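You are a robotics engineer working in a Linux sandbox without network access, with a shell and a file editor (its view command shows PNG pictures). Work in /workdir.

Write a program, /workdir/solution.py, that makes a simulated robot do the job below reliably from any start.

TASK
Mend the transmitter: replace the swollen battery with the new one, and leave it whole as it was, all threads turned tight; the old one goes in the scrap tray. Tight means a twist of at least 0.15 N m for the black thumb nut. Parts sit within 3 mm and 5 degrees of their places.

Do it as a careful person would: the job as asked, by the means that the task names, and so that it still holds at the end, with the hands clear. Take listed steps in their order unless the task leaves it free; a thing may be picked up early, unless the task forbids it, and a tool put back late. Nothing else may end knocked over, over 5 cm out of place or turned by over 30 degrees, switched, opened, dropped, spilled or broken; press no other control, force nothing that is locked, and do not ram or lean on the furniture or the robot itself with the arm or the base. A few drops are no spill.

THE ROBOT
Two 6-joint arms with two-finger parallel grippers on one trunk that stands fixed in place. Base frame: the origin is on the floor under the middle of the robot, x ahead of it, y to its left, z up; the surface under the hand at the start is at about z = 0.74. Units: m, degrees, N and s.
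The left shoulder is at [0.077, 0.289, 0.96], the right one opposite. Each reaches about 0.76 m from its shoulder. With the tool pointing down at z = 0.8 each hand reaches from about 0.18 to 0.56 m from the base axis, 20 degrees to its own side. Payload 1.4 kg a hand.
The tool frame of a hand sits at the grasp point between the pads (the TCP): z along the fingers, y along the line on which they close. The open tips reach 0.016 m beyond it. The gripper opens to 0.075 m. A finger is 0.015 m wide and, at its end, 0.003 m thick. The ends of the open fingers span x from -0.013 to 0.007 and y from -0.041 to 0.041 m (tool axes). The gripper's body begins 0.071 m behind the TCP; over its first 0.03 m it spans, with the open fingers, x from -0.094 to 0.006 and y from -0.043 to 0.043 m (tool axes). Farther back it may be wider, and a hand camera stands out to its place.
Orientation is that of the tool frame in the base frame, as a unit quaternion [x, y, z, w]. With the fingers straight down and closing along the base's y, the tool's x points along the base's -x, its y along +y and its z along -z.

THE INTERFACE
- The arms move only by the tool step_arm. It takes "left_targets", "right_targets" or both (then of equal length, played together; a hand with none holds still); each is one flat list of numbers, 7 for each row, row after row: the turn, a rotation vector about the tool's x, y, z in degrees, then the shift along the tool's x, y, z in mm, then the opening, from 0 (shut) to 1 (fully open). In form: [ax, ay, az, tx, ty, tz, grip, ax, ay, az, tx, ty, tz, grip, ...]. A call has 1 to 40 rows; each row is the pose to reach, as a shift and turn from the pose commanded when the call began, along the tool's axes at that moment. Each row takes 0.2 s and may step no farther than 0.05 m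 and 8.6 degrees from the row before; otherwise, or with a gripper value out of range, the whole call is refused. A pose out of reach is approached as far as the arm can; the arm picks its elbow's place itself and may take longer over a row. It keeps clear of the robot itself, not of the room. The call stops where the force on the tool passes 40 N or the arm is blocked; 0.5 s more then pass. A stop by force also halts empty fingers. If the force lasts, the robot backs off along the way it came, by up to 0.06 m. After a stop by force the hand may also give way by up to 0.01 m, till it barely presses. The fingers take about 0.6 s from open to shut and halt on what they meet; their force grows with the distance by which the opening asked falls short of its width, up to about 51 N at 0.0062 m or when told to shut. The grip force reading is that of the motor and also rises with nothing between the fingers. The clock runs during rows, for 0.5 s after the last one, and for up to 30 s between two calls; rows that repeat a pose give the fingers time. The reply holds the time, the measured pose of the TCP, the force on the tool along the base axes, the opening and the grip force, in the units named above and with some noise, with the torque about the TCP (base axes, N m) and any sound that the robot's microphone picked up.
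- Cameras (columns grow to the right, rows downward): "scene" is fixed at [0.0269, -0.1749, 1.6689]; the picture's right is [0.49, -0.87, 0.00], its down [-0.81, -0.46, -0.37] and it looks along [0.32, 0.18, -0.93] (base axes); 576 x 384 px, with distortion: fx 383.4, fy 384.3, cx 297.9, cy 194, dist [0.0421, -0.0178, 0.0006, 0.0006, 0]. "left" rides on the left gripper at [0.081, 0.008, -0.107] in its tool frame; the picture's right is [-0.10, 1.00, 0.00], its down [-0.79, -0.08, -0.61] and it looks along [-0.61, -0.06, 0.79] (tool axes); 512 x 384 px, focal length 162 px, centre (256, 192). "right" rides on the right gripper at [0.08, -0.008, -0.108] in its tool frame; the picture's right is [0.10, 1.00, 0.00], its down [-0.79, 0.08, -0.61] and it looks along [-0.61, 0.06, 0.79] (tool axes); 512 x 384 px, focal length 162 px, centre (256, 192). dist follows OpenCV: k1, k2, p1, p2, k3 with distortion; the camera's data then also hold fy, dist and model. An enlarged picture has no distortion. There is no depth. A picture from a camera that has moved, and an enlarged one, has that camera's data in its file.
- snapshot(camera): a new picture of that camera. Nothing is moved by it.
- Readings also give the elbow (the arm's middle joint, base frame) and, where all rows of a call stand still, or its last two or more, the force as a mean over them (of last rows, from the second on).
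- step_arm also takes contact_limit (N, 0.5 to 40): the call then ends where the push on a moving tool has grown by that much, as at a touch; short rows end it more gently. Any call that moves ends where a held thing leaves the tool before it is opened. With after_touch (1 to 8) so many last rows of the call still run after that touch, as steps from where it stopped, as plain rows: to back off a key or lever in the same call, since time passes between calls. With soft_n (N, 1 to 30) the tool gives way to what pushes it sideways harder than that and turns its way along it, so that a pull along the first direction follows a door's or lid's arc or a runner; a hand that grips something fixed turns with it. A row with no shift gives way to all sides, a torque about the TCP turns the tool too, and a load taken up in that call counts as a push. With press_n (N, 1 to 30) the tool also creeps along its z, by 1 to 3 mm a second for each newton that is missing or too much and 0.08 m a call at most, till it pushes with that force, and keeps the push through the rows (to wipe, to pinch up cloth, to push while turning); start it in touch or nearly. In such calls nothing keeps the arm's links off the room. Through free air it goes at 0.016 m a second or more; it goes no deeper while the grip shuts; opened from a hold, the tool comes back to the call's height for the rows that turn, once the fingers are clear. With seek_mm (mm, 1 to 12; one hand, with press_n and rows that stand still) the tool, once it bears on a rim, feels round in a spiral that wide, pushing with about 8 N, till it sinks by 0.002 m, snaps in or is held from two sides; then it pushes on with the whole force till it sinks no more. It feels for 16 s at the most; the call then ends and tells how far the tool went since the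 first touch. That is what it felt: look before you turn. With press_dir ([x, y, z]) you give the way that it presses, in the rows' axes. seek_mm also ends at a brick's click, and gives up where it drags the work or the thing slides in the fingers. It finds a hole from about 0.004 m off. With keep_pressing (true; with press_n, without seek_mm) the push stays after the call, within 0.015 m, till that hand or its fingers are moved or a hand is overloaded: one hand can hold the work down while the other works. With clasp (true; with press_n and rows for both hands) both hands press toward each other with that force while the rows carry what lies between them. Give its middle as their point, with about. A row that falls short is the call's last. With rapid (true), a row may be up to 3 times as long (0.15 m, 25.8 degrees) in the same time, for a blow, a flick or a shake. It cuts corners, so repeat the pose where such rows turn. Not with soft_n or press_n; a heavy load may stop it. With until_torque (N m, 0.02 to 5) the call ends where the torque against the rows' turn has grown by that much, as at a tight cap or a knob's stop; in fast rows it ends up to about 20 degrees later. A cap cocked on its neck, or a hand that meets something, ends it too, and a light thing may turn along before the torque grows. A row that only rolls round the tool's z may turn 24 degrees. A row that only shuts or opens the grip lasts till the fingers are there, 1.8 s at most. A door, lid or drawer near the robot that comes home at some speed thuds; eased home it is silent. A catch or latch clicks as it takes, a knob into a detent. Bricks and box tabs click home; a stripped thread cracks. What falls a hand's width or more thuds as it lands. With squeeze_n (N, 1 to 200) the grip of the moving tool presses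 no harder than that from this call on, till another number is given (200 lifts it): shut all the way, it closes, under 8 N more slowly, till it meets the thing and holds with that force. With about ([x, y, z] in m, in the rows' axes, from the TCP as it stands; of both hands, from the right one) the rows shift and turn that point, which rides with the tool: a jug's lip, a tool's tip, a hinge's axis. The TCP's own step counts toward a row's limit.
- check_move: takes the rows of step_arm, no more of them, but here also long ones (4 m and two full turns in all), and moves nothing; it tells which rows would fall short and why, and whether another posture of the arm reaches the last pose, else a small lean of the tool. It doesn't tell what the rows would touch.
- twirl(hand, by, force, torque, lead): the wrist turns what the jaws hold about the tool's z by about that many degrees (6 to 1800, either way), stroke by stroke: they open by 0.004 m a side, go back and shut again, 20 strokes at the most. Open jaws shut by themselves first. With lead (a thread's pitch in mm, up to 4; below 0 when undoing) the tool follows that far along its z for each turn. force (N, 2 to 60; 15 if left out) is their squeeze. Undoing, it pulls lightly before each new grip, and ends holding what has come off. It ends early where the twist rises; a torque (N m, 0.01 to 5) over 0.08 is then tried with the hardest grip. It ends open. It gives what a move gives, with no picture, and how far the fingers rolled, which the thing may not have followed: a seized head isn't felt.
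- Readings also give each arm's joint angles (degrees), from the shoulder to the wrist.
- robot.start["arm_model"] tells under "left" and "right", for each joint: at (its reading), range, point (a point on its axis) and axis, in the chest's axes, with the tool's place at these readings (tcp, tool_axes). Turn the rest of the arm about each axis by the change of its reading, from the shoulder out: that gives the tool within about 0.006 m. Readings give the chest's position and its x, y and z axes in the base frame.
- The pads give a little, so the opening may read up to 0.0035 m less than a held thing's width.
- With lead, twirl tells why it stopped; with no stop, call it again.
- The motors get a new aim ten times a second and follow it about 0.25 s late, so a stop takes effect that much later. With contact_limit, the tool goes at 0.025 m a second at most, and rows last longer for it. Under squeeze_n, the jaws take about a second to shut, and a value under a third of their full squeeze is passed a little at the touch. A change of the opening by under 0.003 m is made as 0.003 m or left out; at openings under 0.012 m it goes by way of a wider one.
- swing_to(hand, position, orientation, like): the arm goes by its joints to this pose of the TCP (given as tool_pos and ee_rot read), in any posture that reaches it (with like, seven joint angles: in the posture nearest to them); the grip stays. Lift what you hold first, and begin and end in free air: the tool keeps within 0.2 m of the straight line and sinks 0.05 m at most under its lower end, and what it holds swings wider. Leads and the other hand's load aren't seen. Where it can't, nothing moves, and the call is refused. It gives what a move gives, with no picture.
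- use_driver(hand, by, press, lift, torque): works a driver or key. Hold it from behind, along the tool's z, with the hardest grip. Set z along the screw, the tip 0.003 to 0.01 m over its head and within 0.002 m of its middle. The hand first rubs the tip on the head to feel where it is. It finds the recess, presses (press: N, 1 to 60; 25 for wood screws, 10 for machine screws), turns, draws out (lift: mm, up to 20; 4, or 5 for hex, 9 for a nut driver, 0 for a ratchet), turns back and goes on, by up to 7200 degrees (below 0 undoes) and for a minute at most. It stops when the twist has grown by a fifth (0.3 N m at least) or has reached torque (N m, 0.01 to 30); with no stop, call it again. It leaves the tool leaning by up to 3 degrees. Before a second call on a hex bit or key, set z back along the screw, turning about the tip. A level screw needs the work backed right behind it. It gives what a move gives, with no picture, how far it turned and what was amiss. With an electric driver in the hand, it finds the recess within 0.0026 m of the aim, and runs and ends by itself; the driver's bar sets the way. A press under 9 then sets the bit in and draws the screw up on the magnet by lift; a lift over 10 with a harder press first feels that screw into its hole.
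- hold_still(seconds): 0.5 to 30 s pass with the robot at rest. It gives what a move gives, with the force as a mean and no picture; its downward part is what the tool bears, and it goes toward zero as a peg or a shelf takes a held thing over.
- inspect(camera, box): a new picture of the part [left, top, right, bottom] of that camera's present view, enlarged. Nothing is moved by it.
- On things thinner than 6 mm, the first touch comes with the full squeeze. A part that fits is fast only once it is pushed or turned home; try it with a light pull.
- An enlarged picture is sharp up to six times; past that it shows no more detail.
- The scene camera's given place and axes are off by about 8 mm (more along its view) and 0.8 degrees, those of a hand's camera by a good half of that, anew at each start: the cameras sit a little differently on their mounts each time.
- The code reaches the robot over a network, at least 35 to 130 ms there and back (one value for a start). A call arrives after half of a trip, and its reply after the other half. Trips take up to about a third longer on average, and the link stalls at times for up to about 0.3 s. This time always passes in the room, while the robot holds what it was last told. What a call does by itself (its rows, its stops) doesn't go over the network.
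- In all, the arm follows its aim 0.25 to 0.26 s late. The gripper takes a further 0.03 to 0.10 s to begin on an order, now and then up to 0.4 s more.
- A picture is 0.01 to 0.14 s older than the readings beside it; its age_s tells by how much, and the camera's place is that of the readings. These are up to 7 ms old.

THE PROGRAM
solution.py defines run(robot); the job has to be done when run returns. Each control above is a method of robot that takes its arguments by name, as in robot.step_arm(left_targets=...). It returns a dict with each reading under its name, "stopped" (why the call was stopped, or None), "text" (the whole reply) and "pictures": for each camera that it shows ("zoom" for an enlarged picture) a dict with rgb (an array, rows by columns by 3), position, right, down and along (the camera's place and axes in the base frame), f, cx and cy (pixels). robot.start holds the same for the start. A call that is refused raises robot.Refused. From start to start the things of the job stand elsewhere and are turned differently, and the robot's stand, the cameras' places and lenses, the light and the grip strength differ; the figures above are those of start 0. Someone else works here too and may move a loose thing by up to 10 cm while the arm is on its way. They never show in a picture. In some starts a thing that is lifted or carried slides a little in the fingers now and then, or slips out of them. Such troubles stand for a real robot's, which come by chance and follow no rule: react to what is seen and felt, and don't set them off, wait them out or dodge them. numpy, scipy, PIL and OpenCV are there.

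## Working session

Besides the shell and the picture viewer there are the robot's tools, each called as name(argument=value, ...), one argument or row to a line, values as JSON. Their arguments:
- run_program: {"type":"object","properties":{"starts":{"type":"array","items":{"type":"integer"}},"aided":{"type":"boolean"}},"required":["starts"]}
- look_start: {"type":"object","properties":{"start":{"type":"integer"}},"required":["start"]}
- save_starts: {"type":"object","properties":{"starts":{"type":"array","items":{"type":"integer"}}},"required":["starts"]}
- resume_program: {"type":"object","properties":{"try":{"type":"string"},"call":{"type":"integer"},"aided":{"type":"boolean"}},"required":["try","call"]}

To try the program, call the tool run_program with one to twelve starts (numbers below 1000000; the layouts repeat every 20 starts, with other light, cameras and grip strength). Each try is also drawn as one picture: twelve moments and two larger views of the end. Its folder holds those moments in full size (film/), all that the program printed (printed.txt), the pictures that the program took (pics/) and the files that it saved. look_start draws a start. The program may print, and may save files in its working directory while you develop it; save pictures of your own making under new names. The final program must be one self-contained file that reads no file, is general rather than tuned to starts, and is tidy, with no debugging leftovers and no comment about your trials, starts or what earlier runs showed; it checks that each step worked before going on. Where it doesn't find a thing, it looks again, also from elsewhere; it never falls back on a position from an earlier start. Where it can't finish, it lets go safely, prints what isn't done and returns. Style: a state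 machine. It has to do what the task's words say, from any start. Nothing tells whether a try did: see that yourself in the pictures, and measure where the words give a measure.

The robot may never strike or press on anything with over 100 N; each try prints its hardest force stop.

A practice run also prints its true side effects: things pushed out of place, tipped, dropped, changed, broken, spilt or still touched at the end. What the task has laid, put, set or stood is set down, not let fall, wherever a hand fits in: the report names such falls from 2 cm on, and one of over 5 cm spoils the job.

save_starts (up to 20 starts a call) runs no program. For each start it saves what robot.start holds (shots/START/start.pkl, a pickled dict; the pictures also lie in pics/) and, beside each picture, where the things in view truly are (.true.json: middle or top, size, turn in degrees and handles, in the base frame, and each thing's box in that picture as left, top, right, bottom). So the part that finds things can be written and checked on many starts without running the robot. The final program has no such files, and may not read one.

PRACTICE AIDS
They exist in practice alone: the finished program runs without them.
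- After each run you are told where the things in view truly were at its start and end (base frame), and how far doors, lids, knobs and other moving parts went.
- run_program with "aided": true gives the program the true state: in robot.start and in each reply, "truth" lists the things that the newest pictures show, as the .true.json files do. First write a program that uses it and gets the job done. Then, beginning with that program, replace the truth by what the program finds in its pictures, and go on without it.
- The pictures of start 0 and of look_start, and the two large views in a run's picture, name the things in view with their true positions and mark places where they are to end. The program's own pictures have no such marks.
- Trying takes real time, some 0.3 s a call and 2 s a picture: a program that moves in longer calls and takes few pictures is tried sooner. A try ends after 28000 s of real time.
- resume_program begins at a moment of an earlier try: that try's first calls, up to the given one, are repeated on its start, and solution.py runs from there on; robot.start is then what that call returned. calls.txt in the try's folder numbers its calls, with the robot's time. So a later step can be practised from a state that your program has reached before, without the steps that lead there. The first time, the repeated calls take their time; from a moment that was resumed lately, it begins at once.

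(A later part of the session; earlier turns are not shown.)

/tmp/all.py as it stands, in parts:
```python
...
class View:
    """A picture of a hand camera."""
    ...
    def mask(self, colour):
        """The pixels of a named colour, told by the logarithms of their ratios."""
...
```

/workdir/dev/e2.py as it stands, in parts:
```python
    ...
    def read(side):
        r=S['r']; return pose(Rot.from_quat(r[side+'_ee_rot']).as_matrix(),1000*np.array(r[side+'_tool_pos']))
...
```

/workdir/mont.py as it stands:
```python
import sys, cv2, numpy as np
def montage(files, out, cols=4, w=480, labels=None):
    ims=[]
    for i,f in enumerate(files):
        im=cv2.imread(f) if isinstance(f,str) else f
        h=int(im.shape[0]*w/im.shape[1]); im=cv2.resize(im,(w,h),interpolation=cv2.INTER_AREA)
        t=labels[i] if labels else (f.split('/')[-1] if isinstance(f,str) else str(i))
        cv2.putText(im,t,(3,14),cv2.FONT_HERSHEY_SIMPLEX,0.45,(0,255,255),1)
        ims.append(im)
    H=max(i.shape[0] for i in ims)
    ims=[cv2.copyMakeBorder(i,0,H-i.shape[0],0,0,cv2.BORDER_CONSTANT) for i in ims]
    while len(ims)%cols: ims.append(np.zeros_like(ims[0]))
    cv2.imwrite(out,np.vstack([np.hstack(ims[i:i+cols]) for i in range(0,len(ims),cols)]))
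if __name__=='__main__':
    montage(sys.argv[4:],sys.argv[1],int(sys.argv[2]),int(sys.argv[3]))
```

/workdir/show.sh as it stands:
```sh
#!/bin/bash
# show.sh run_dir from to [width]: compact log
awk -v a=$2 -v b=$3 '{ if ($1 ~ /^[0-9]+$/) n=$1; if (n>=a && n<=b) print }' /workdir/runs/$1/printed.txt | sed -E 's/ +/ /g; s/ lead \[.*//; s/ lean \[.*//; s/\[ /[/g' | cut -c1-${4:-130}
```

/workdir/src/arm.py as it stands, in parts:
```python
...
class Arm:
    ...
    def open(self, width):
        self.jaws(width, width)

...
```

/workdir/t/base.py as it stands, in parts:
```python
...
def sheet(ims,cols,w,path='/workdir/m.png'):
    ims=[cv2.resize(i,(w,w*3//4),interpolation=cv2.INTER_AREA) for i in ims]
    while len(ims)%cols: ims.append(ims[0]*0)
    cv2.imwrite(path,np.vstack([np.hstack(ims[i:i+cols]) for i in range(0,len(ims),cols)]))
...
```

```bash
cd /workdir && cat src/arm.py
```

```text
from see import *


# ---------------------------------------------------------------- an arm

OPEN, TIPS = 75.0, 16.0
HAND = np.array([44.0, 0.0, 166.3])    # from the wrist's centre to the TCP, in the tool's axes
MOUNT = (160, 865)                     # the front and the top of the plate that carries the arms
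WRIST, UPPER_ARM, FOREARM, SHOULDER = 74.0, 264.0, 252.24, 20.0
LOWEST = np.array([-140, -88, 0, -88, -88, -118])
HIGHEST = np.array([140, 118, 161, 88, 88, 118])
STIFFNESS = np.array([80, 80, 80, 10, 10, 10])    # N m per radian
FRICTION = np.array([0.22, 0.65, 0.48, 0.36, 0.3, 0.38])    # how far an aim must lead a joint to move it
SUBSETS = np.array(list(itertools.product((False, True), repeat=6)))


def finger_shape(width):
    shape = Shape()
    for side in (-1, 1):
        corners = np.array([[-26.4, 0.2, -12], [-6.7, 0.2, 16], [6.5, 0.2, 16], [6.5, 2.75, 16], [6.5, 7.65, -11.5], [6.5, 17.4, -35]])
        corners[:, 1] = side * (width / 2 + corners[:, 1])
        shape.edge(corners[::-side], -LIGHT, 1.5, closed=False)
    return shape


def hand_solids(width):
    solids = [solid(at_height(box(-44, 0, 104, 130), -200, -66))]
    for side in (-1, 1):
        for levels in (((17, -7.5, 3.6), (-11.5, -28, 8.5)), ((-11.5, -28, 8.5), (-70, -85, 34))):
            solids.append(solid([(x, side * (width / 2 + y), z) for z, back, thick in levels for x in (back, 7.3) for y in (-0.6, thick)]))
    return solids


def hand_points(width):
    """The points of fingers, body and camera that would touch something first."""
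    half = [(0, width / 2 + 3, 16), (6.5, width / 2 + 8, -12), (-27, width / 2 + 8, -12), (-55, width / 2 + 15, -42),
            (6.5, width / 2 + 18, -38), (6, 45, -68), (-94, 45, -71), (-100, 45, -150), (50, 15, -115), (80, 22, -90), (102, 22, -110)]
    return np.array([(x, side * y, z) for x, y, z in half for side in (-1, 1)])


class Arm:
    """One arm with its camera.

    Its joints are the base's turn, shoulder, elbow, and the wrist's pitch, swing and roll. `read` is
    the tool's pose by the motors, `tool` the same corrected by what the camera saw. The aims sent to
    the motors lead each joint by its friction, which is learnt on the way."""

    def __init__(self, robot, side, top):
        self.robot, self.side, self.top = robot, side, top
        points = np.array(robot.start['arm_model'][side]['point']) + robot.start['chest position']
        self.base = 1000 * np.append(points[0, :2], points[1, 2])
        self.lean, self.lift = np.eye(3), 0.0
        self.band = np.array([-FRICTION, FRICTION])
        self.grip, self.load, self.held, self.heard, self.halt = OPEN, None, None, '', ''
        self.note(robot.start)
        self.aim = self.q
        self.mount, self.mount_quality = inv(self.read) @ View(robot.start['pictures'][side]).told, 0.5

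    def note(self, reply):
        self.reply = reply
        self.heard += ''.join(line for line in reply['text'].splitlines() if line.startswith('heard'))
        self.width = 1000 * reply[self.side + '_grip_width']
        read = pose(Rotation.from_quat(reply[self.side + '_ee_rot']).as_matrix(), 1000 * np.array(reply[self.side + '_tool_pos']))
        way = np.sign(self.base[1])
        q = np.delete(reply[self.side + '_joint angles'], 2) * (-way, 1, 1, 1, way, way) - (0, 0, 13.76, 0, 90 * way, 0)
        T, J = self.forward(q), self.jacobian(q)    # joints and pose are both rounded: blend them
        self.q = q + np.linalg.solve(J.T @ J + np.eye(6), J.T @ np.r_[read[:3, 3] - T[:3, 3], turn_of(read @ inv(T))])
        self.read = self.forward(self.q)

    # Kinematics.

    def forward(self, q):
        base, shoulder, elbow, pitch, swing, roll = q
        angles = np.array([shoulder, shoulder + elbow, shoulder + elbow + pitch - 166.24])
        lengths, a = np.array([UPPER_ARM, FOREARM, -WRIST]), np.radians(angles)
        wrist = pose(turn([0, angles[2], 0]) @ turn([swing, 0, 0]) @ turn([0, 0, roll]), (SHOULDER + lengths @ np.sin(a), 0, lengths @ np.cos(a)))
        return flat(*self.base, base) @ wrist @ DOWN @ pose(None, HAND)

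    def inverse(self, T):
        """The joints for a pose or a stack of poses; the elbow is negative where it is out of reach."""
        w = T[..., :3, 3] - T[..., :3, :3] @ HAND - self.base
        base = np.arctan2(w[..., 1], w[..., 0])
        R = (flat(0, 0, 0, -np.degrees(base)) @ T @ DOWN)[..., :3, :3]
        pitch = np.arctan2(R[..., 0, 2], R[..., 2, 2])
        x, z = np.hypot(w[..., 0], w[..., 1]) - SHOULDER + WRIST * np.sin(pitch), w[..., 2] + WRIST * np.cos(pitch)
        cosine = (x ** 2 + z ** 2 - UPPER_ARM ** 2 - FOREARM ** 2) / (2 * UPPER_ARM * FOREARM)
        elbow = np.arccos(cosine.clip(-1, 1)) - (cosine - 1).clip(0)
        shoulder = np.arctan2(x, z) - np.arctan2(FOREARM * np.sin(elbow), UPPER_ARM + FOREARM * np.cos(elbow))
        return np.degrees(np.stack([base, shoulder, elbow, pitch - shoulder - elbow + np.radians(166.24),
                                    -np.arcsin(R[..., 1, 2].clip(-1, 1)), np.arctan2(R[..., 1, 0], R[..., 1, 1])], -1))

    def jacobian(self, q):
        T = self.forward(q)
        moved = [self.forward(q + 0.01 * d) for d in np.eye(6)]
        return 100 * np.array([np.r_[M[:3, 3] - T[:3, 3], turn_of(M @ inv(T))] for M in moved]).T

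    def bearing(self, T):
        return np.degrees(np.arctan2(T[..., 1, 3] - self.base[1], T[..., 0, 3] - self.base[0]))

    def leaning(self, T):
        """The turn by which the tool truly differs from its reading at T."""
        R = flat(0, 0, 0, self.bearing(T))[..., :3, :3]
        return R @ self.lean @ np.swapaxes(R, -1, -2)

    def true(self, read):
        return pose(self.leaning(read) @ read[:3, :3], read[:3, 3] + (0, 0, self.lift))

    @property
    def tool(self):
        return self.true(self.read)

    @property
    def eye(self):
        return self.tool @ self.mount

    def joints_for(self, T):
        read = raised(T, -self.lift)
        read[..., :3, :3] = np.swapaxes(self.leaning(T), -1, -2) @ T[..., :3, :3]
        return self.inverse(read)

    def spare(self, T, joints=slice(6)):
        """How far the joints are from their ends at T; a stretched elbow counts as one."""
        q = self.joints_for(T)
        return np.minimum((q - LOWEST) * (1, 1, 0.3, 1, 1, 1), HIGHEST - q)[..., joints].min(-1)

    def level(self, seen, height):
        """Correct lean and lift from a level thing at that height, seen at this pose by the camera."""
        R = turn([0, 0, self.bearing(self.read)])
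        self.lean = R.T @ turn(np.degrees(np.cross((self.eye @ seen)[:3, 2], [0, 0, 1]))) @ R @ self.lean
        self.lift += height - (self.eye @ seen)[2, 3]

    # Motion.

    def send(self, aims, grips=None, **options):
        """Play joint aims, a row for each or more where they lie far apart. False if it was stopped."""
        rows, last, pace = [], self.aim, 3 if options.get('rapid') else 1
        for q, grip in zip(aims, grips or [self.grip] * len(aims)):
            q = q.clip(LOWEST + (1, 1, 3, 1, 1, 1), HIGHEST - 1)
            D = inv(self.forward(last)) @ self.forward(q)
            n = int(max(np.linalg.norm(turn_of(D)) / 8.2, np.linalg.norm(D[:3, 3]) / 46) / pace) + 1
            rows += [(last + (q - last) * k / n, grip) for k in range(1, n + 1)]
            last = q
        for k in range(0, len(rows), 40):
            origin, numbers, before = inv(self.forward(self.aim)), [], (self.aim, self.grip)
            for self.aim, self.grip in rows[k:k + 40]:
                D = origin @ self.forward(self.aim)
                numbers += [float(x) for x in (*turn_of(D), *D[:3, 3], self.grip / OPEN)]
            try:
                self.note(self.robot.step_arm(**{self.side + '_targets': numbers}, **options))
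            except self.robot.Refused as refusal:
                self.aim, self.grip = before
                raise Trouble(f'a move was refused: {refusal}')
            trace_move(self)
            if self.reply['stopped'] or 'out of reach' in self.reply['text']:
                self.halt = self.reply['stopped'] or 'out of reach'
                self.rest()
                return False
        return True

    def rest(self):
        """Set the motors' aim to the present pose. After a stop it is not known, and rows count from it."""
        self.aim = self.q
        with contextlib.suppress(self.robot.Refused):
            self.note(self.robot.swing_to(hand=self.side, position=(self.read[:3, 3] / 1000).tolist(),
                                          orientation=Rotation.from_matrix(self.read[:3, :3]).as_quat().tolist(),
                                          like=self.reply[self.side + '_joint angles']))

    def give(self, q, push):
        """How far the aims must lead the joints for the tool to push with that force and torque."""
        return np.degrees(self.jacobian(q).T @ (np.array(push) * ([0.18 / np.pi] * 3 + [1] * 3)) / STIFFNESS)

    def aims_for(self, route, push=None):
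        """Aims that take the joints along the route while the tool pushes with that force and torque."""
        q, lead, aims = self.q, (self.aim - self.q).clip(*self.band), []
        for goal in route:
            lead = np.where(goal - q > 0.015, self.band[1], np.where(goal - q < -0.015, self.band[0], lead))
            q = goal
            aims.append(q + lead + (0 if push is None else self.give(q, push)))
        return aims

    def route(self, poses):
        if self.spare(poses).min() < 0.5:
            raise Trouble(f'the {self.side} arm cannot reach {poses[-1][:3, 3].round()}')
        return list(self.joints_for(poses))

    def play(self, aims, **options):
        whole = self.send(aims, **options)
        if self.has_lost_load():
            raise Trouble(f'the {self.load.name} has left the fingers')
        if not whole:
            raise Trouble(f'the {self.side} arm was stopped: {self.halt}')

    def go(self, route, learn=0.0, push=None, **options):
        start, aims = self.q, self.aims_for(route, push)
        self.play(aims + aims[-1:] * (learn > 0), **options)
        last = route[-1] - ([start] + route)[-2]
        way, middle, half = np.sign(last) * (np.abs(last) > 0.015), self.band.mean(0), (self.band[1] - self.band[0]) / 2
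        surprise = learn * np.abs(way) * (self.aim - self.q - middle - way * half).clip(-3 * FRICTION, 3 * FRICTION)
        wider = (half + way * surprise / 2).clip(0.5 * FRICTION, 2 * FRICTION)
        self.band = middle + surprise + way * (half - wider) + [-wider, wider]

    def move(self, goal, step=20.0, **options):
        self.go(self.route(line(self.tool, goal, step)), **options)

    def nudge(self, goal, learn=0.55):
        """A fine move. Each joint that moves adds an error, more so when it turns back: use the best few."""
        weights = np.array([1, 1, 0.6, 0.7, 0.7, 1.1])
        J = self.jacobian(self.q) * weights[:, None]
        wanted = J @ (self.route(goal[None])[0] - self.q)
        lead, options = self.aim - self.q - self.band.mean(0), []
        for subset in SUBSETS:
            d = np.linalg.lstsq(J * subset + 0.0, wanted, rcond=1e-4)[0] * subset
            scatter = np.linalg.norm(J, axis=0) * FRICTION * np.where(d * lead > 0, 0.06, 0.2) * subset
            options.append((np.sum((J @ d - wanted) ** 2) + np.sum(scatter ** 2) + 0.3 * np.sum(d.clip(-1, 1) ** 2), d))
        d = min(options, key=lambda option: option[0])[1]
        if d.any():
            self.go([self.q + d / 2, self.q + d], learn)
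        return d.any()

    def creep(self, change, ease=True):
        """Take up the slack of the joints that are to change, and move their aims on. The others hold best when eased."""
        way = np.sign(change)
        lead = np.maximum(way * (self.aim - self.q), way * self.band.mean(0) + 0.3 * (self.band[1] - self.band[0]))
        self.play([np.where(way == 0, self.q + self.band.mean(0) if ease else self.aim, self.q + way * lead + change)])

    def dip(self, depth):
        """Go down by the shoulder alone, which cannot stray from its arc, till the tool is that deep or is borne."""
        goal, step = self.read[2, 3] - depth, -1.8 / self.jacobian(self.q)[2, 1]
        for k in range(int(depth) + 5):
            if self.read[2, 3] > goal and (self.aim - self.q)[1] < self.band[1, 1] + 0.8:
                self.creep(np.array([0, step, 0, 0, 0, 0]), ease=k == 0)

    def settle(self, goal, within=0.8):
        for _ in range(4):
            if np.linalg.norm((goal[:3, 3] - self.tool[:3, 3]) * (1, 1, 0.7)) < within and np.linalg.norm(turn_of(goal @ inv(self.tool))) < 1.2 * within:
                return
            if not self.nudge(goal):
                return

    def post(self, bearing, radius=300, height=280):
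        """A pose high above the table; the bearing counts away from the other arm."""
        return flat(*self.base[:2], TABLE, bearing * np.sign(self.base[1])) @ flat(radius, 0, height) @ pose(turn([0, -10, 0])) @ DOWN

    def travel(self, goal, height):
        """Go to the goal by way of that height, in an arc round the arm's base that keeps a load level."""
        step, ends = 28 if self.load else 42, (self.tool, goal)
        a, b = (np.array([np.linalg.norm(T[:2, 3] - self.base[:2]), self.bearing(T), T[2, 3], self.joints_for(T)[[0, 5]].sum()]) for T in ends)
        slants = [flat(0, 0, 0, -yaw) @ pose(T[:3, :3]) for T, yaw in zip(ends, (a[3], b[3]))]
        change = turn_of(slants[1] @ inv(slants[0]))
        n = int(max(np.linalg.norm((goal - self.tool)[:3, 3]) / step, np.hypot(b[3] - a[3], np.linalg.norm(change)) / 7)) + 2
        arc = []
        for k in np.linspace(0, 1, n + 1):
            k -= np.sin(2 * np.pi * k) / 12
            radius, bearing, z, yaw = a + (b - a) * k
            arc.append(flat(*self.base[:2], max(z, height), bearing) @ flat(radius, 0, 0, yaw - bearing) @ pose(turn(k * change)) @ slants[0])
        arc = self.drawn_in(np.array(arc))
        self.go(self.route(np.concatenate([line(self.tool, arc[0], step), arc[1:], line(arc[-1], goal, step / 2)])), learn=0.3)

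    def drawn_in(self, path):
        """The path, drawn in towards the arm's base where it is out of reach or meets something tall."""
        points = np.vstack([hand_points(self.grip)] + ([apply(self.held, self.load.corners())] if self.load else []))
        depths = np.arange(0, 250, 3.0)

        def drawn(depth):
            moved = path + 0 * depth[..., None, None]
            moved[..., :3, 3] -= flat(0, 0, 0, self.bearing(path))[:, :3, 0] * depth[..., None]
            return moved

        choices = drawn(depths[:, None] + np.zeros(len(path)))
        needed = depths[((self.spare(choices, slice(1, 4)) > 3) & self.top.clear(apply(choices, points))).argmax(0)]
        steps = np.arange(len(path))
        return drawn((needed - 30 * (np.abs(steps - steps[:, None]) - 1).clip(0)).max(1))

    def touch_down(self, most):
        """Sink in small steps till the tool is borne. False if it meets nothing within that depth."""
        for _ in range(int(most / 3) + 1):
            before, aim = self.read[2, 3], self.aim
            step = self.inverse(raised(self.read, -3)) - self.q
            lead = np.where(step > 0.015, np.maximum(aim - self.q, self.band[1]), np.where(step < -0.015, np.minimum(aim - self.q, self.band[0]), aim - self.q))
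            self.play([self.q + lead + step])
            if before - self.read[2, 3] < 0.9:
                return True
        return False

    def press(self, force):
        """Push straight down from where the tool is, and ease off again."""
        self.send(self.aims_for([self.q], (0, 0, -force, 0, 0, 0)) * 2)
        self.send(self.aims_for([self.q]))

    def twist(self):
        """The torque against a clockwise turn of the hand, in N m."""
        return self.reply[self.side + '_wrist_torque'][2]

    def spin(self):
        """How far the upright hand is turned, anticlockwise."""
        return self.q[0] + self.q[5]

    # The fingers.

    def jaws(self, order, width, **options):
        """Give the fingers an order, with the arm at ease, and wait till they have come to that width."""
        aim = self.q + (self.aim - self.q).clip(*self.band)
        for _ in range(4):
            self.send([aim], [order], **options)
            if abs(self.width - width) < 1.8:
                break

    def open(self, width):
        self.jaws(width, width)

    def shut(self, thing):
        self.heard = ''
        self.jaws(0, thing.width_in_hand, squeeze_n=thing.squeeze)
        if abs(self.width - thing.width_in_hand) > 3:
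            raise Trouble(f'the fingers have missed the {thing.name}')

    def has_lost_load(self):
        return self.load is not None and self.width < self.load.width_in_hand - 3.5

    # The camera.

    def picture(self, points=None, margin=10):
        """The whole view, or the part that holds these points enlarged."""
        if points is None:
            return View(self.robot.snapshot(camera=self.side)['pictures'][self.side])
        P = apply(inv(self.eye), points)
        uv = P[:, :2] / np.maximum(P[:, 2:], 20) * 162 + (256, 192)
        low, high = (uv.min(0) - margin).clip(0, (512, 384)), (uv.max(0) + margin).clip(0, (512, 384))
        half = min(256, max((high[0] - low[0]) / 2, (high[1] - low[1]) * 2 / 3, 44)) * np.array([1, 0.75])
        middle = ((low + high) / 2).clip(half, (512, 384) - half)
        corners = [int(round(x)) for x in (*(middle - half), *(middle + half))]
        return View(self.robot.inspect(camera=self.side, box=corners)['pictures']['zoom'])

    def covers(self, thing=None):
        """What hides a thing from the camera: the hand and its load."""
        back = inv(self.mount)
        return [(hand_solids(self.width), back)] + ([(self.load.cover, back @ self.held)] if self.load not in (None, thing) else [])

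    def calibrate(self):
        """Find where the camera truly sits from the outline of the fingers."""
        shape = finger_shape(self.width)
        view = self.picture(apply(self.tool, shape.points), 16)
        T, quality = fit(view, shape, inv(self.mount), (), (15, 15, 15, 0.6, 0.6, 0.6), (40, 30, 20, 14, 10, 7, 5, 3, 3))
        trace('calibrate', self.side, quality)
        if quality > self.mount_quality:
            self.mount, self.mount_quality = inv(T), quality
```

```bash
cd /workdir && ./show.sh 027_start3 530 580 150; ls runs/027_start3 | grep -v -E '^(fit_|ck_)' ; ./show.sh 027_start3 299 336 150 | grep -v ' \. '
```

```text
 530 . l t668 [354.2 205.2 801.4 y109.0 t19.7] F [0.7 -0.4 1. ] Mz -0.01 w15.3
 531 . l t668 [354.4 204.5 800.2 y108.8 t19.8] F [0.5 0.5 4.1] Mz -0.02 w15.3
 532 . l t669 [354.5 204.4 799.7 y108.9 t19.8] F [-2.8 0.1 5.8] Mz 0.04 w15.3
 533 fit track q=0.38 d [0.4 -1.2 -0.1] [0. -0. -1.6] at [355.9 198.8 739.9 y-162.9 t0.0]
 533 sunk [-0.5 2.2 0.5 y1.7 t0.2]
 truth white face plate [356. 204. 786.] yaw -159.0 tilt 1 rel [-1.3 0.5 46. ]
 534 == release t=669 cpu=22 face plate seat
 535 . l t670 [354.6 204.9 800.1 y108.9 t19.8] F [-1.8 0.2 0.9] Mz -0.01 w30.3
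 536 . l t672 [350.4 215.4 833.1 y109.0 t19.9] F [-1.1 -0.1 -1.2] Mz -0.01 w30.3
 537 fit face plate q=0.96 d [-1.3 0.8 1.1] [0.7 -0.1 1.9] at [357.4 198.5 775.1 y-161.0 t0.7]
 537 seating face plate [-1.3 0.8 1.1] [0.7 -0.1 1.9]
 truth white face plate [355. 204. 785.] yaw -159.0 tilt 0 rel [-0.4 0.2 45. ]
 537 == plan t=672 cpu=22 face plate seat
 537 plan thumb nut seat 12.00 left [0.0 -0.0 16.0 y-60.0 t0.0] seat
 537 == approach t=672 cpu=22 thumb nut seat
 538 . l t676 [278.2 477.9 795.3 y120.1 t0.2] F [0.1 0.2 0.5] Mz 0.02 w38.4
 539 fit thumb nut q=0.02 d [6.5 30.7 -0. ] [-0. 0. -0.] at [269.6 444.5 738.0 y-180.0 t0.5]
 541 fit thumb nut q=0.00 d [0. 0. 0.] [0. 0. 0.] at [252.2 -83.0 740.0 y-0.0 t0.0]
 541 fit thumb nut q=0.00 d [0. 0. 0.] [0. 0. 0.] at [251.5 -38.8 751.1 y-0.0 t0.0]
 541 fit thumb nut q=0.00 d [0. 0. 0.] [0. 0. 0.] at [252.8 -127.2 728.9 y-0.0 t0.0]
 542 . l t683 [231.5 546.5 1020.1 y-125.1 t10.0] F [-0.8 -1.7 -1.4] Mz -0.01 w38.4
 544 . l t685 [346.4 376.2 1020.5 y-164.4 t9.7] F [-0.6 -0.5 -0.8] Mz 0.04 w38.4
 546 fit thumb nut q=0.26 d [-5.9 21.3 6.7] [-0. -0. 0.] at [424.6 130.8 746.7 y0.0 t0.0]
 546 fit thumb nut q=0.29 d [0.2 16.2 -0.2] [-0. 0. 0.] at [418.2 142.9 765.7 y0.0 t0.0]
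 546 fit thumb nut q=0.32 d [-3.7 19.7 -0.1] [-0. 0. 0.] at [439.2 111.8 714.1 y0.0 t0.0]
 547 fit thumb nut q=0.24 d [-0. -16.4 -1.3] [0. -0.1 -0. ] at [344.7 59.8 738.7 y-0.0 t0.1]
 547 fit thumb nut q=0.22 d [-1.3 -13.9 0.7] [0. -0.1 -0. ] at [336.9 81.9 766.5 y-0.0 t0.1]
 547 fit thumb nut q=0.26 d [0.5 -16.7 0.4] [0. -0.1 -0. ] at [351.7 39.8 714.6 y-0.0 t0.1]
 548 . l t689 [335.0 172.3 1020.8 y155.4 t10.4] F [-1.1 1.1 -0.4] Mz 0.02 w38.4
 550 fit thumb nut q=0.35 d [1.3 13. -5.5] [0. -0. 0.] at [436.0 115.8 734.5 y0.0 t0.0]
 550 fit thumb nut q=0.32 d [-4.8 13. 4.6] [-0. 0. -0.] at [416.8 123.8 770.4 y-0.0 t0.0]
 550 fit thumb nut q=0.34 d [-1.2 15.1 -2.7] [-0. 0. -0.] at [446.5 109.9 711.5 y-0.0 t0.0]
 551 fit thumb nut q=0.20 d [6.8 -6.4 -1.5] [0. -0. 0.] at [360.5 50.9 738.5 y0.0 t0.0]
 551 fit thumb nut q=0.21 d [5.5 -2.4 2. ] [0. -0. -0.] at [351.8 66.1 767.8 y-0.0 t0.0]
 551 fit thumb nut q=0.22 d [5.8 -6.6 -1.2] [0. -0.1 0. ] at [366.8 39.5 713.0 y0.0 t0.1]
 552 . l t693 [269.1 400.5 963.1 y-155.7 t10.5] F [1.2 -0.2 1.6] Mz -0.02 w38.4
 553 . r t697 [329.3 -173.0 1016.9 y-155.9 t9.0] F [-0.9 -1. -1.1] Mz -0.03 w52.4
 555 fit thumb nut q=0.27 d [4.9 -12.8 0.8] [-0. -0. -0.] at [273.2 166.9 740.8 y-0.0 t0.0]
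 555 fit thumb nut q=0.35 d [3. -1.5 -9.2] [-0. 0. 0.] at [269.5 150.2 756.0 y0.0 t0.0]
 555 fit thumb nut q=0.31 d [-2. 19.2 -4.9] [0. 0. -0.] at [268.1 227.0 709.9 y-0.0 t0.0]
 556 fit thumb nut q=0.36 d [8.3 -9.2 -9.5] [-0. 0.1 0. ] at [439.9 112.0 730.5 y0.0 t0.1]
 556 fit thumb nut q=0.28 d [8.7 -8. -8.4] [-0. 0. -0.] at [427.0 89.2 756.8 y-0.0 t0.0]
 556 fit thumb nut q=0.39 d [4.9 2.4 -9.7] [-0. 0.1 0. ] at [449.7 147.5 705.1 y-0.0 t0.1]
 557 fit thumb nut q=0.28 d [2.9 -6.9 -7.7] [-0. 0. 0.] at [352.0 85.9 732.3 y0.0 t0.0]
 557 fit thumb nut q=0.35 d [7.9 -16.2 -3.4] [-0. 0. -0.] at [349.5 54.6 761.8 y-0.0 t0.0]
 557 fit thumb nut q=0.31 d [5.4 -8.8 -8. ] [0. 0.1 -0. ] at [361.9 106.0 706.8 y-0.0 t0.1]
 558 . r t701 [353.5 -380.0 1022.8 y165.3 t11.1] F [2. -0.6 1.5] Mz -0.03 w52.4
 560 fit thumb nut q=0.44 d [-1.3 -4.7 -0.7] [0. 0.1 -0. ] at [457.4 99.2 739.3 y-0.0 t0.1]
 560 fit thumb nut q=0.36 d [-0.2 3.4 -2.4] [-0. 0. 0.] at [444.0 74.7 762.9 y0.0 t0.0]
 560 fit thumb nut q=0.41 d [5.8 8.3 -6.5] [-0. -0. -0.] at [478.9 144.7 708.2 y-0.0 t0.0]
 561 . r t704 [231.9 -544.3 1020.9 y124.6 t9.6] F [1.6 -0.4 1.1] Mz 0.03 w52.4
approach: the thumb nut is nowhere to be seen
 562 == recover t=704 cpu=26 thumb nut seat
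 563 . r t706 [231.4 -543.6 1020.8 y124.6 t9.6] F [0.1 0. -0.8] Mz 0.03 w64.4
 564 . r t706 [231.4 -543.6 1020.8 y124.6 t9.6] F [0. -0.5 -0.6] Mz 0.0 w64.4
 565 . r t709 [271.3 -396.9 961.3 y155.3 t10.5] F [0.7 -1.2 0.6] Mz 0.01 w64.4
 566 . l t712 [379.3 190.2 872.2 y162.0 t0.4] F [-2.4 1.4 -0.1] Mz 0.04 w38.4
 567 fit transmitter q=1.00 d [3.4 2.8 -2.7] [1. -0.8 1.6] at [353.5 195.2 737.3 y-161.3 t1.3]
 567 == plan t=712 cpu=26 thumb nut seat
 567 plan thumb nut seat 12.00 left [0.0 -0.0 16.0 y-60.0 t0.0] seat
 567 == approach t=712 cpu=26 thumb nut seat
 568 . l t716 [277.2 477.7 795.3 y120.2 t0.3] F [0. 0. 1.1] Mz -0.02 w38.4
 569 fit thumb nut q=0.02 d [7.4 29.9 0. ] [0. 0. 0.] at [268.6 445.4 738.0 y-180.0 t0.5]
 571 fit thumb nut q=0.00 d [0. 0. 0.] [0. 0. 0.] at [281.9 151.3 740.0 y-0.0 t0.0]
 571 fit thumb nut q=0.00 d [0. 0. 0.] [0. 0. 0.] at [279.2 179.1 751.2 y-0.0 t0.0]
 571 fit thumb nut q=0.00 d [0. 0. 0.] [0. 0. 0.] at [284.7 123.6 728.8 y-0.0 t0.0]
 572 fit thumb nut q=0.00 d [0. 0. 0.] [0. 0. 0.] at [255.8 -55.0 740.0 y-0.0 t0.0]
 572 fit thumb nut q=0.00 d [0. 0. 0.] [0. 0. 0.] at [254.8 -12.8 751.2 y-0.0 t0.0]
 572 fit thumb nut q=0.00 d [0. 0. 0.] [0. 0. 0.] at [256.7 -97.2 728.8 y-0.0 t0.0]
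 573 . l t723 [231.8 546.6 1020.7 y-125.1 t9.8] F [-0.9 -2.1 -0.7] Mz -0.01 w38.4
 575 . l t726 [348.1 375.1 1019.4 y-164.5 t9.9] F [-0.3 -0.4 -1. ] Mz 0.04 w38.4
 577 fit thumb nut q=0.27 d [2.7 13. -7. ] [0. 0. 0.] at [429.9 131.8 733.0 y0.0 t0.0]
 577 fit thumb nut q=0.28 d [2.2 14.1 -1.7] [-0. 0. 0.] at [417.2 149.5 764.1 y0.0 t0.0]
 577 fit thumb nut q=0.28 d [-1.1 17.4 -2.3] [0. -0. -0.] at [438.3 119.6 711.9 y-0.0 t0.1]
 578 fit thumb nut q=0.21 d [0. -16.8 -2.4] [0. -0. -0.] at [342.8 67.9 737.6 y-0.0 t0.1]
 578 fit thumb nut q=0.22 d [-2.6 -10.2 2.2] [0. -0.1 -0. ] at [333.8 93.5 768.0 y-0.0 t0.1]
 578 fit thumb nut q=0.22 d [-0. -15.5 -0.1] [0. -0.1 -0. ] at [349.0 50.3 714.2 y-0.0 t0.1]
 579 . l t730 [333.8 173.4 1019.2 y155.2 t10.1] F [-0.3 -0.3 0.1] Mz 0.04 w38.4
calls.txt
film
film.png
log.pkl
map.png
map_0040.png
pics
printed.txt
solution.py
survey.pkl
 299 fit screen board q=1.00 d [-0.8 -0.6 -0.3] [1.4 -0.8 0.1] at [438.2 478.3 741.1 y30.1 t1.8]
 299 == plan t=424 cpu=14 screen board table
 299 plan swollen battery tray 13.14 left [0.0 3.3 21.9 y-90.0 t12.0] tray
 299 == approach t=424 cpu=14 swollen battery tray
 302 fit transmitter q=0.98 d [5.2 0.5 -4.2] [0.8 -2.3 -0. ] at [349.9 191.4 735.8 y-161.5 t2.5]
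 302 == pry t=435 cpu=14 swollen battery tray
 304 fit transmitter q=0.96 d [-0.8 -1.4 -0.8] [0.1 -0.1 0.3] at [352.7 194.9 739.2 y-161.2 t0.1]
 314 ## step_arm ['heard: pop']
 315 == lift t=447 cpu=14 swollen battery tray
 317 fit swollen battery q=0.89 d [0.1 -1.7 0.5] [4.9 0.8 -0. ] at [353.2 196.7 766.1 y-161.2 t4.6]
 318 fit transmitter q=0.92 d [-3.7 0.2 3.2] [-0.1 1.1 -0.1] at [356.3 196.0 743.2 y-161.2 t1.1]
 318 == carry t=448 cpu=14 swollen battery tray
 320 fit swollen battery q=0.80 d [0. 0.4 -0.3] [0.5 0.1 0.1] at [280.1 -162.7 777.1 y105.2 t0.7]
 321 fit scrap tray q=0.92 d [-29.7 12.8 7.6] [-0.3 1.7 0.5] at [268.6 -192.7 747.6 y88.0 t1.8]
 321 == carry t=455 cpu=14 swollen battery tray
 323 fit swollen battery q=0.93 d [0. -0.1 0.1] [-0.2 -0.1 -0.1] at [266.9 -192.5 778.8 y89.9 t0.2]
 324 fit scrap tray q=0.60 d [4.4 4.8 -0. ] [-0. 0. -0.3] at [264.0 -188.1 740.0 y87.7 t0.0]
 324 == set_down t=458 cpu=15 swollen battery tray
 326 ground 10.82
set_down: something lies under the swollen battery
 326 == recover t=460 cpu=15 swollen battery tray
 327 == carry t=463 cpu=15 swollen battery table
 329 fit swollen battery q=0.86 d [-0.1 -0.3 0.2] [-0.4 0.1 -0.1] at [438.9 -0.4 774.4 y149.9 t0.5]
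 329 == set_down t=467 cpu=15 swollen battery table
 332 ground 3.50
 332 == release t=470 cpu=15 swollen battery table
 335 fit swollen battery q=0.91 d [1. -0.5 0.5] [1. 0.5 -0.3] at [439.0 -0.2 744.0 y149.7 t1.2]
 335 == plan t=472 cpu=15 swollen battery table
 335 plan swollen battery tray 12.76 right [0.0 3.3 21.9 y90.0 t12.0] tray
 335 == approach t=472 cpu=15 swollen battery tray
```

```bash
cd /workdir && ./show.sh 027_start3 150 265 150 | grep -v ' \. ' | grep -v -E 'stray|unscrew|fit transm' ; ls runs/027_start3/film; python3 mont.py m.png 3 480 runs/027_start3/fit_0539_*.jpg runs/027_start3/fit_0186_*.jpg runs/027_start3/fit_0263_*.jpg $(ls runs/027_start3/film/* | tail -3)
```

```text
 173 rise 5.30
 173 == lift t=233 cpu=9 thumb nut table
 175 fit thumb nut q=0.98 d [0. 0. 0.] [-0. 0. 0.] at [398.3 260.2 809.6 y-160.9 t0.1]
 176 == carry t=235 cpu=10 thumb nut table
 178 fit thumb nut q=1.00 d [0.1 -0. 0.1] [0. 0. 0.] at [277.9 480.9 775.4 y179.8 t0.5]
 178 == set_down t=239 cpu=10 thumb nut table
 183 ground -3.03
 183 == release t=244 cpu=10 thumb nut table
 186 fit thumb nut q=0.98 d [0.9 1.3 0.7] [-0. 0. -0.] at [276.1 475.3 737.7 y-180.0 t0.5]
 186 == plan t=246 cpu=10 thumb nut table
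 186 plan thumb nut table 19.91 left [-0.0 -0.0 16.0 y-120.0 t0.0] table
 186 == approach t=246 cpu=10 thumb nut table
 250 rise 5.35
 250 == lift t=350 cpu=12 thumb nut table
 252 fit thumb nut q=0.95 d [-0.2 -0.1 0.2] [0. -0. 0.] at [281.2 214.0 809.5 y-161.4 t0.2]
 253 == carry t=352 cpu=12 thumb nut table
 255 fit thumb nut q=1.00 d [0. -0. 0.] [0. 0. 0.] at [338.1 540.8 775.5 y-120.2 t0.5]
 255 == set_down t=356 cpu=12 thumb nut table
 260 ground -1.18
 260 == release t=361 cpu=12 thumb nut table
 263 fit thumb nut q=0.95 d [0.3 0.1 0.8] [-0. 0. 0.] at [340.0 539.2 739.6 y-119.9 t0.1]
 263 == plan t=363 cpu=12 thumb nut table
 263 plan face plate table 24.90 left [-0.0 -8.0 24.5 y-90.0 t20.0] table
 263 == approach t=363 cpu=12 face plate table
00_0s.png
01_41s.png
02_63s.png
03_99s.png
04_128s.png
05_185s.png
06_232s.png
07_327s.png
08_417s.png
09_587s.png
10_685s.png
11_786s.png
```

View /workdir/m.png

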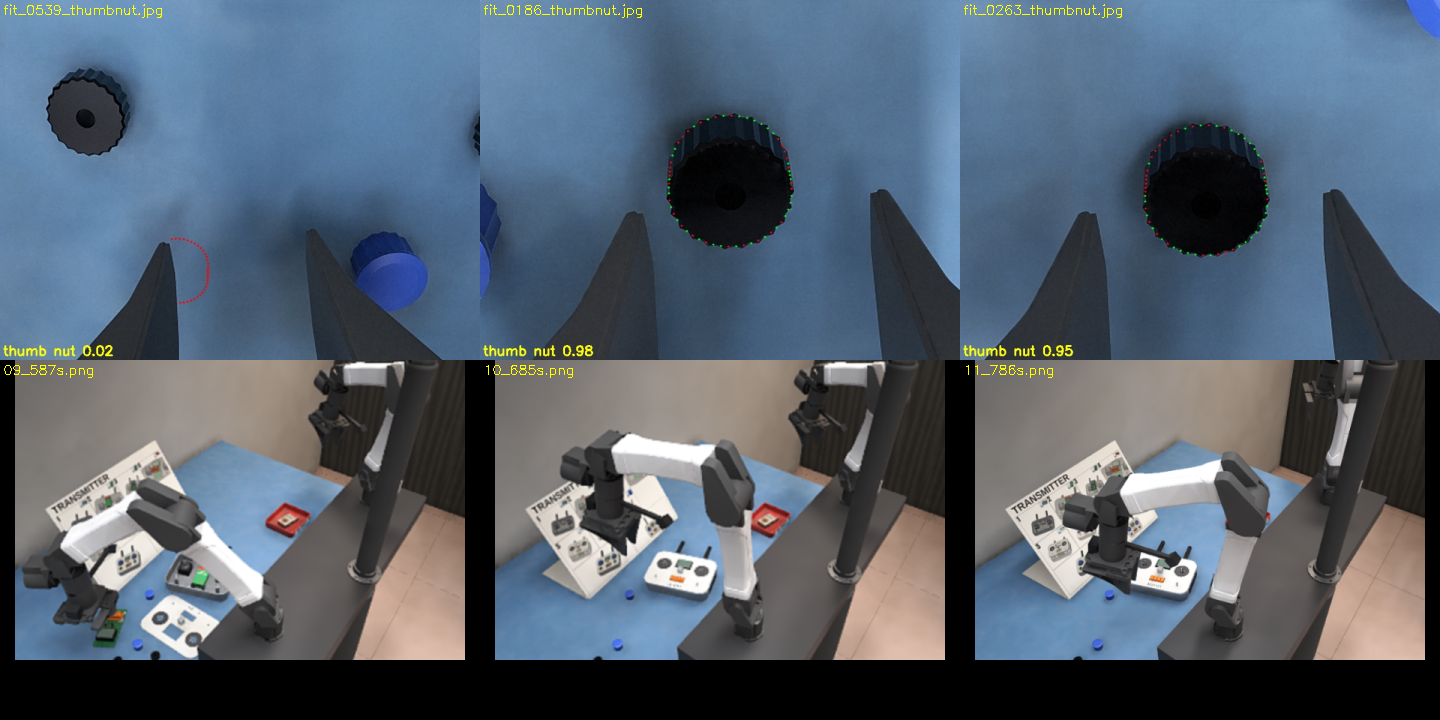

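```bash
cd /workdir && cat src/see.py; cat t/base.py; ls runs/027_start3/pics | sed -n '1,3p'; ls runs/027_start3/pics | wc -l; grep -n -E '^ *5(3[89]|4[0-9])' runs/027_start3/calls.txt | cut -c1-120
```

```text
from geo import *


# ---------------------------------------------------------------- seeing

# Weights of red, green and blue under which the inside of an edge is brighter than its outside.
LIGHT = np.array([1, 1, 1]) / 3
WHITE = np.array([0.7, 0.3, 0.0])
BLUE = np.array([0.0, -1.0, 0.72])
ORANGE = np.array([1.0, 0.0, -1.0])
GREEN = np.array([-0.5, 1.0, -0.5])
LEAF = np.array([-0.6, 0.9, -0.6])
RED = np.array([1.0, -1.0, 0.0])
BEIGE = np.array([0.0, 1.0, -0.75])


class View:
    """A picture of a hand camera."""

    def __init__(self, picture):
        self.rgb, self.f = picture['rgb'], picture['f']
        self.centre = np.array([picture['cx'], picture['cy']]) - 0.5
        axes = np.array([picture['right'], picture['down'], picture['along']]).T
        self.told = pose(Rotation.from_matrix(axes).as_matrix(), 1000 * np.array(picture['position']))
        self.size = np.array(self.rgb.shape[1::-1])
        self.blurs = {}

    def smooth(self, sigma):
        if sigma not in self.blurs:
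            self.blurs[sigma] = cv2.GaussianBlur(self.rgb.astype(np.float32), (0, 0), sigma)
        return self.blurs[sigma]

    def project(self, points):
        return points[..., :2] / np.maximum(points[..., 2:], 1.0) * self.f + self.centre

    def shows(self, points, covers=()):
        """Which points lie in the picture and behind none of the covers: pairs of solids and their pose."""
        uv = self.project(points)
        ok = (points[:, 2] > 20) & (uv > 3).all(1) & (uv < self.size - 4).all(1)
        for solids, T in covers:
            back = inv(T)
            for planes in solids:
                ok[ok] = ~hidden(planes, back[:3, 3], apply(back, points[ok]))
        return ok

    def mask(self, colour):
        """The pixels of a named colour, told by the logarithms of their ratios."""
        r, g, b = np.log(self.smooth(0.6) + 4).transpose(2, 0, 1)
        warm, cold, bright = r - g, b - g, np.maximum(r, np.maximum(g, b))
        top = (warm < -0.13) & (cold > 0.08) & (cold < 0.42)
        bright -= np.median(bright[top]) if top.mean() > 0.05 else 5.1
        return {'table': top & (bright > -1.1),
                'white': (np.abs(warm) < 0.12) & (np.abs(cold) < 0.12) & (bright > -0.35),
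                'orange': (warm > 0.3) & (warm < 0.95) & (cold < -0.45),
                'green': (warm < -0.15) & (cold < -0.1),
                'red': (warm > 0.6) & (cold > -0.35),
                'blue': (cold > 0.52) & (cold + warm > 0.1),
                'black': bright < -1.15}[colour]

    def blobs(self, colour):
        """The ray to each patch of a colour, and its area at unit distance."""
        _, _, stats, middles = cv2.connectedComponentsWithStats(self.mask(colour).astype(np.uint8))
        return [(np.append((uv - self.centre) / self.f, 1), area / self.f ** 2)
                for uv, area in zip(middles[1:], stats[1:, 4]) if area >= 6]


def sample(image, uv):
    uv = uv.astype(np.float32)
    return cv2.remap(image, uv[..., 0], uv[..., 1], cv2.INTER_LINEAR, borderMode=cv2.BORDER_REPLICATE)


class Shape:
    """What a thing looks like: edge points, bodies that show a silhouette, and solids that hide."""

    def __init__(self):
        self.points, self.tangents, self.contrasts = np.zeros((3, 0, 3))
        self.bodies, self.solids = [], []

    def edge(self, corners, contrast, step=3.0, closed=True):
        for a, b in zip(corners, np.roll(corners, -1, 0) if closed else corners[1:]):
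            length = np.linalg.norm(b - a)
            n = max(1, round(length / step))
            self.points = np.vstack([self.points, a + (b - a) * (np.arange(n)[:, None] + 0.5) / n])
            self.tangents = np.vstack([self.tangents, np.tile((b - a) / length, (n, 1))])
            self.contrasts = np.vstack([self.contrasts, np.tile(contrast, (n, 1))])
        return self

    def loop(self, outline, z, contrast, step=3.0):
        return self.edge(at_height(outline, z), contrast, step)

    def body(self, contrast, step, *pieces):
        """Add a body, given by the corners of its convex pieces."""
        self.bodies.append((contrast, step, pieces))
        return self

    def block(self, outline, bottom, top):
        self.solids.append(solid(at_height(outline, bottom, top)))
        return self

    def add(self, other, T):
        self.points = np.vstack([self.points, apply(T, other.points)])
        self.tangents = np.vstack([self.tangents, other.tangents @ T[:3, :3].T])
        self.contrasts = np.vstack([self.contrasts, other.contrasts])
        self.bodies += [(contrast, step, [apply(T, piece) for piece in pieces]) for contrast, step, pieces in other.bodies]
        self.solids += [planes @ inv(T) for planes in other.solids]
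        return self

    def seen_from(self, eye):
        """The shape with the silhouettes of its bodies turned into edges."""
        seen = Shape().add(self, np.eye(4))
        for contrast, step, pieces in self.bodies:
            ahead = pieces[0].mean(0) - eye
            right = np.cross(ahead, [0.01, 0.02, 1.0])

            def image(points):
                rays = (points - eye) @ np.array([right, np.cross(right, ahead), ahead]).T
                return rays / rays[:, 2:]

            hulls = [ConvexHull(image(piece)[:, :2]) for piece in pieces]
            for piece, hull in zip(pieces, hulls):
                rim = Shape().edge(piece[hull.vertices], contrast, step)
                outer = np.all([(image(rim.points) @ other.equations.T).max(1) > -1e-6 for other in hulls], 0)
                rim.points, rim.tangents, rim.contrasts = rim.points[outer], rim.tangents[outer], rim.contrasts[outer]
                seen.add(rim, np.eye(4))
        return seen


def edges_in(view, shape, T, covers=()):
    """The visible edge points of a shape at T: their indices, pixels and inward normals."""
    points = apply(T, shape.points)
    i = np.flatnonzero(view.shows(points, [(shape.solids, T), *covers]))
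    uv = view.project(points[i])
    along = view.project(points[i] + 0.1 * shape.tangents[i] @ T[:3, :3].T) - uv
    return i, uv, np.c_[along[:, 1], -along[:, 0]] / (np.linalg.norm(along, axis=1)[:, None] + 1e-9)


def match(view, uv, normals, contrasts, reach):
    """The offset along each normal to the nearest good edge, and its strength."""
    step = 0.5 if reach <= 8 else 1.0
    s = np.arange(-reach - 2 * step, reach + 2.01 * step, step)
    colours = sample(view.smooth(0.7 if reach <= 8 else 1.2), uv[:, None] + s[None, :, None] * normals[:, None])
    level = np.einsum('nsc,nc->ns', colours, contrasts)
    rise = (level[:, 2:] - level[:, :-2]) / (2 * step)
    a, b, c, s = rise[:, :-2], rise[:, 1:-1], rise[:, 2:], s[2:-2]
    merit = np.where((b >= a) & (b > c), np.sqrt(b.clip(0)) * np.exp(-0.5 * (s / (0.7 * reach)) ** 2), 0)
    n, k = np.arange(len(uv)), merit.argmax(1)
    a, b, c = a[n, k], b[n, k], c[n, k]
    offset = s[k] + step * 0.5 * (a - c) / np.minimum(a - 2 * b + c, -1e-6)
    return offset.clip(-reach, reach), np.where(merit[n, k] > 0, b, 0)


def fit(view, shape, start, covers, doubt, reaches):
    """The pose, in the camera's frame, that lays the shape on the picture's edges, and the share that fits.

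    doubt tells how far the start may be off in each shift and turn, along the shape's axes."""
    T, firm = start, 1 / np.square(doubt)
    for reach in reaches:
        i, uv, normals = edges_in(view, shape, T, covers)
        if len(i) < 8:
            return T, 0.0
        offset, strength = match(view, uv, normals, shape.contrasts[i], reach)
        found, trust = uv + offset[:, None] * normals, (strength / 4).clip(0, 1) ** 2
        for _ in range(5):
            P = apply(T, shape.points[i])
            error = ((found - view.project(P)) * normals).sum(1)
            slope = np.c_[normals, -(normals * P[:, :2]).sum(1) / P[:, 2]] * view.f / P[:, 2:] @ T[:3, :3]
            J = np.c_[slope, np.radians(np.cross(shape.points[i], slope))]
            weight = trust * (P[:, 2] / view.f / (1 + (error / (0.25 * reach)) ** 2) / 0.6) ** 2
            back = inv(T) @ start
            d = np.linalg.solve(J.T @ (J * weight[:, None]) + np.diag(firm),
                                J.T @ (weight * error) + firm * np.r_[back[:3, 3], turn_of(back)])
            T = T @ pose(turn(d[3:]), d[:3])
    return T, float(np.mean(trust * (np.abs(error) < np.maximum(1.3, 0.5 * view.f / P[:, 2]))))


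def scan(view, shape, T, covers, span, yaws):
    """The likeliest poses of the shape within span of T in its own plane, turned by any of the yaws."""
    middle = shape.seen_from(inv(T)[:3, 3]).points
    scale = view.f / max(apply(T, middle.mean(0))[2], 20)
    step = max(1.0, min(3.0, np.linalg.norm(middle.std(0)) / 8), 1.5 / scale)
    sigma = round(max(1.0, 0.6 * step * scale), 1)
    gx, gy = (cv2.Sobel(view.smooth(sigma), -1, *d) * sigma / 8 for d in ((1, 0), (0, 1)))
    s = np.arange(-np.ceil(span / step), np.ceil(span / step) + 1) * step
    shifts = np.array([(x, y, 0) for x in s for y in s if np.hypot(x, y) <= span + step])
    found = []
    for yaw in yaws:
        S = T @ flat(0, 0, 0, yaw)
        seen = shape.seen_from(inv(S)[:3, 3])
        i, _, normals = edges_in(view, seen, S, covers)
        if len(i) < 8:
            continue
        some = np.linspace(0, len(i) - 1, min(len(i), 160)).astype(int)
        i, normals = i[some], normals[some]
        uv = view.project(apply(S, seen.points[i]) + (shifts @ S[:3, :3].T)[:, None])
        rise = np.einsum('snc,nc->sn', sample(gx, uv) * normals[:, :1] + sample(gy, uv) * normals[:, 1:], seen.contrasts[i])
        rise[((uv < 0) | (uv > view.size)).any(2)] = 0
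        score = np.tanh(rise / 12).mean(1)
        found.append((score.max(), S @ pose(None, shifts[score.argmax()])))
    return [S for _, S in sorted(found, key=lambda f: -f[0])[:3]]


def locate(view, shape, guess, covers, doubt, span=0, yaws=(0,)):
    """The best fit of the shape near a guess, and its quality."""
    best, starts = (guess, 0.0), scan(view, shape, guess, covers, span, yaws) if span else [guess]
    for again in (False, True):
        for start in scan(view, shape, best[0], covers, 8, (-3, 0, 3)) if again else starts:
            for reaches in ((14, 10, 7, 5, 3, 3), (7, 5, 3, 3)):
                found = fit(view, shape.seen_from(inv(start)[:3, 3]), start, covers, doubt, reaches)
                if found[1] > best[1] + 0.1 * again:
                    best = found
                if best[1] > 0.8:
                    return best
    return best
import sys; sys.path.insert(0,'/workdir/src')
import builtins
src=''.join(l for f in ('geo','see','arm','things','job','dbg') if __import__('os').path.exists(f'/workdir/src/{f}.py') for l in open(f'/workdir/src/{f}.py') if not l.startswith(('from geo ','from see ','from arm ','from things ')))
exec(compile(src,'all','exec'))
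def sheet(ims,cols,w,path='/workdir/m.png'):
    ims=[cv2.resize(i,(w,w*3//4),interpolation=cv2.INTER_AREA) for i in ims]
    while len(ims)%cols: ims.append(ims[0]*0)
    cv2.imwrite(path,np.vstack([np.hstack(ims[i:i+cols]) for i in range(0,len(ims),cols)]))
def logged(e):
    v=View.__new__(View); v.rgb=cv2.imdecode(e['rgb'],1); v.f=e['f']; v.centre=e['centre']; v.size=np.array(v.rgb.shape[1::-1]); v.blurs={}
    return v
import json,glob
def things(k):
    out={}
    for f in sorted(glob.glob(f'/workdir/shots/{k%20}/pics/*.true.json')):
        d=json.load(open(f)); d=d if isinstance(d,list) else d.get('things',d)
        for t in d: out.setdefault(t['name'],t)
    return out
def true_pose(k,name):
    d=things(k).get(name)
    return d and flat(d['centre'][0]*1000,d['centre'][1]*1000,740,d['yaw'])
000_left.json
000_left.png
000_right.json
478
538:538 675.7 s step_arm
539:539 675.7 s inspect
540:540 676.0 s snapshot
541:541 676.0 s inspect
542:542 682.6 s step_arm
543:543 682.6 s snapshot
544:544 685.4 s step_arm
545:545 685.5 s snapshot
546:546 685.6 s inspect
547:547 686.1 s inspect
548:548 689.2 s step_arm
549:549 689.3 s snapshot
```

```bash
cd /workdir && ls runs/027_start3/pics | grep -E '^(53|54|55)' | head -40; ls runs/027_start3/pics | tail -8
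```

```text
531_zoom.json
531_zoom.png
533_zoom.json
533_zoom.png
538_zoom.json
538_zoom.png
540_zoom.json
540_zoom.png
541_zoom.json
541_zoom.png
543_zoom.json
543_zoom.png
544_zoom.json
544_zoom.png
548_zoom.json
548_zoom.png
551_zoom.json
551_zoom.png
554_zoom.json
554_zoom.png
556_zoom.json
556_zoom.png
558_zoom.json
558_zoom.png
671_zoom.json
671_zoom.png
673_right.json
673_right.png
674_zoom.json
674_zoom.png
676_right.json
676_right.png
```

```bash
cd /workdir && ls runs/027_start3/pics | grep -E '(left|right).png' | tr '\n' ' '; python3 - <<'E'
exec(open('/workdir/t/base.py').read())
import glob,os
fs=sorted(glob.glob('/workdir/runs/027_start3/pics/*_left.png'))
fs=[f for f in fs if int(os.path.basename(f)[:3])>100][:3]
print(fs)
ims=[]
for f in fs:
    v=View.__new__(View); v.rgb=cv2.imread(f)[...,::-1].copy(); v.f=162; v.centre=np.array([255.5,191.5]); v.size=np.array([512,384]); v.blurs={}
    ims.append(v.rgb[...,::-1]); 
for f in fs:
    v=View.__new__(View); v.rgb=cv2.imread(f)[...,::-1].copy(); v.f=162; v.centre=np.array([255.5,191.5]); v.size=np.array([512,384]); v.blurs={}
    ims.append(np.dstack([v.mask('black').astype(np.uint8)*255]*3))
sheet(ims,3,500)
E
```

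```text
000_left.png 000_right.png 005_left.png 007_left.png 012_left.png 019_right.png 021_right.png 025_right.png 456_left.png 465_left.png 469_left.png 472_left.png 475_left.png 509_left.png 519_left.png 524_left.png 565_left.png 574_left.png 582_left.png 588_left.png 591_left.png 593_left.png 598_left.png 603_right.png 608_right.png 611_right.png 619_left.png 624_left.png 626_left.png 630_left.png 635_right.png 641_right.png 644_right.png 652_left.png 657_left.png 659_left.png 664_left.png 668_right.png 673_right.png 676_right.png ['/workdir/runs/027_start3/pics/456_left.png', '/workdir/runs/027_start3/pics/465_left.png', '/workdir/runs/027_start3/pics/469_left.png']
```

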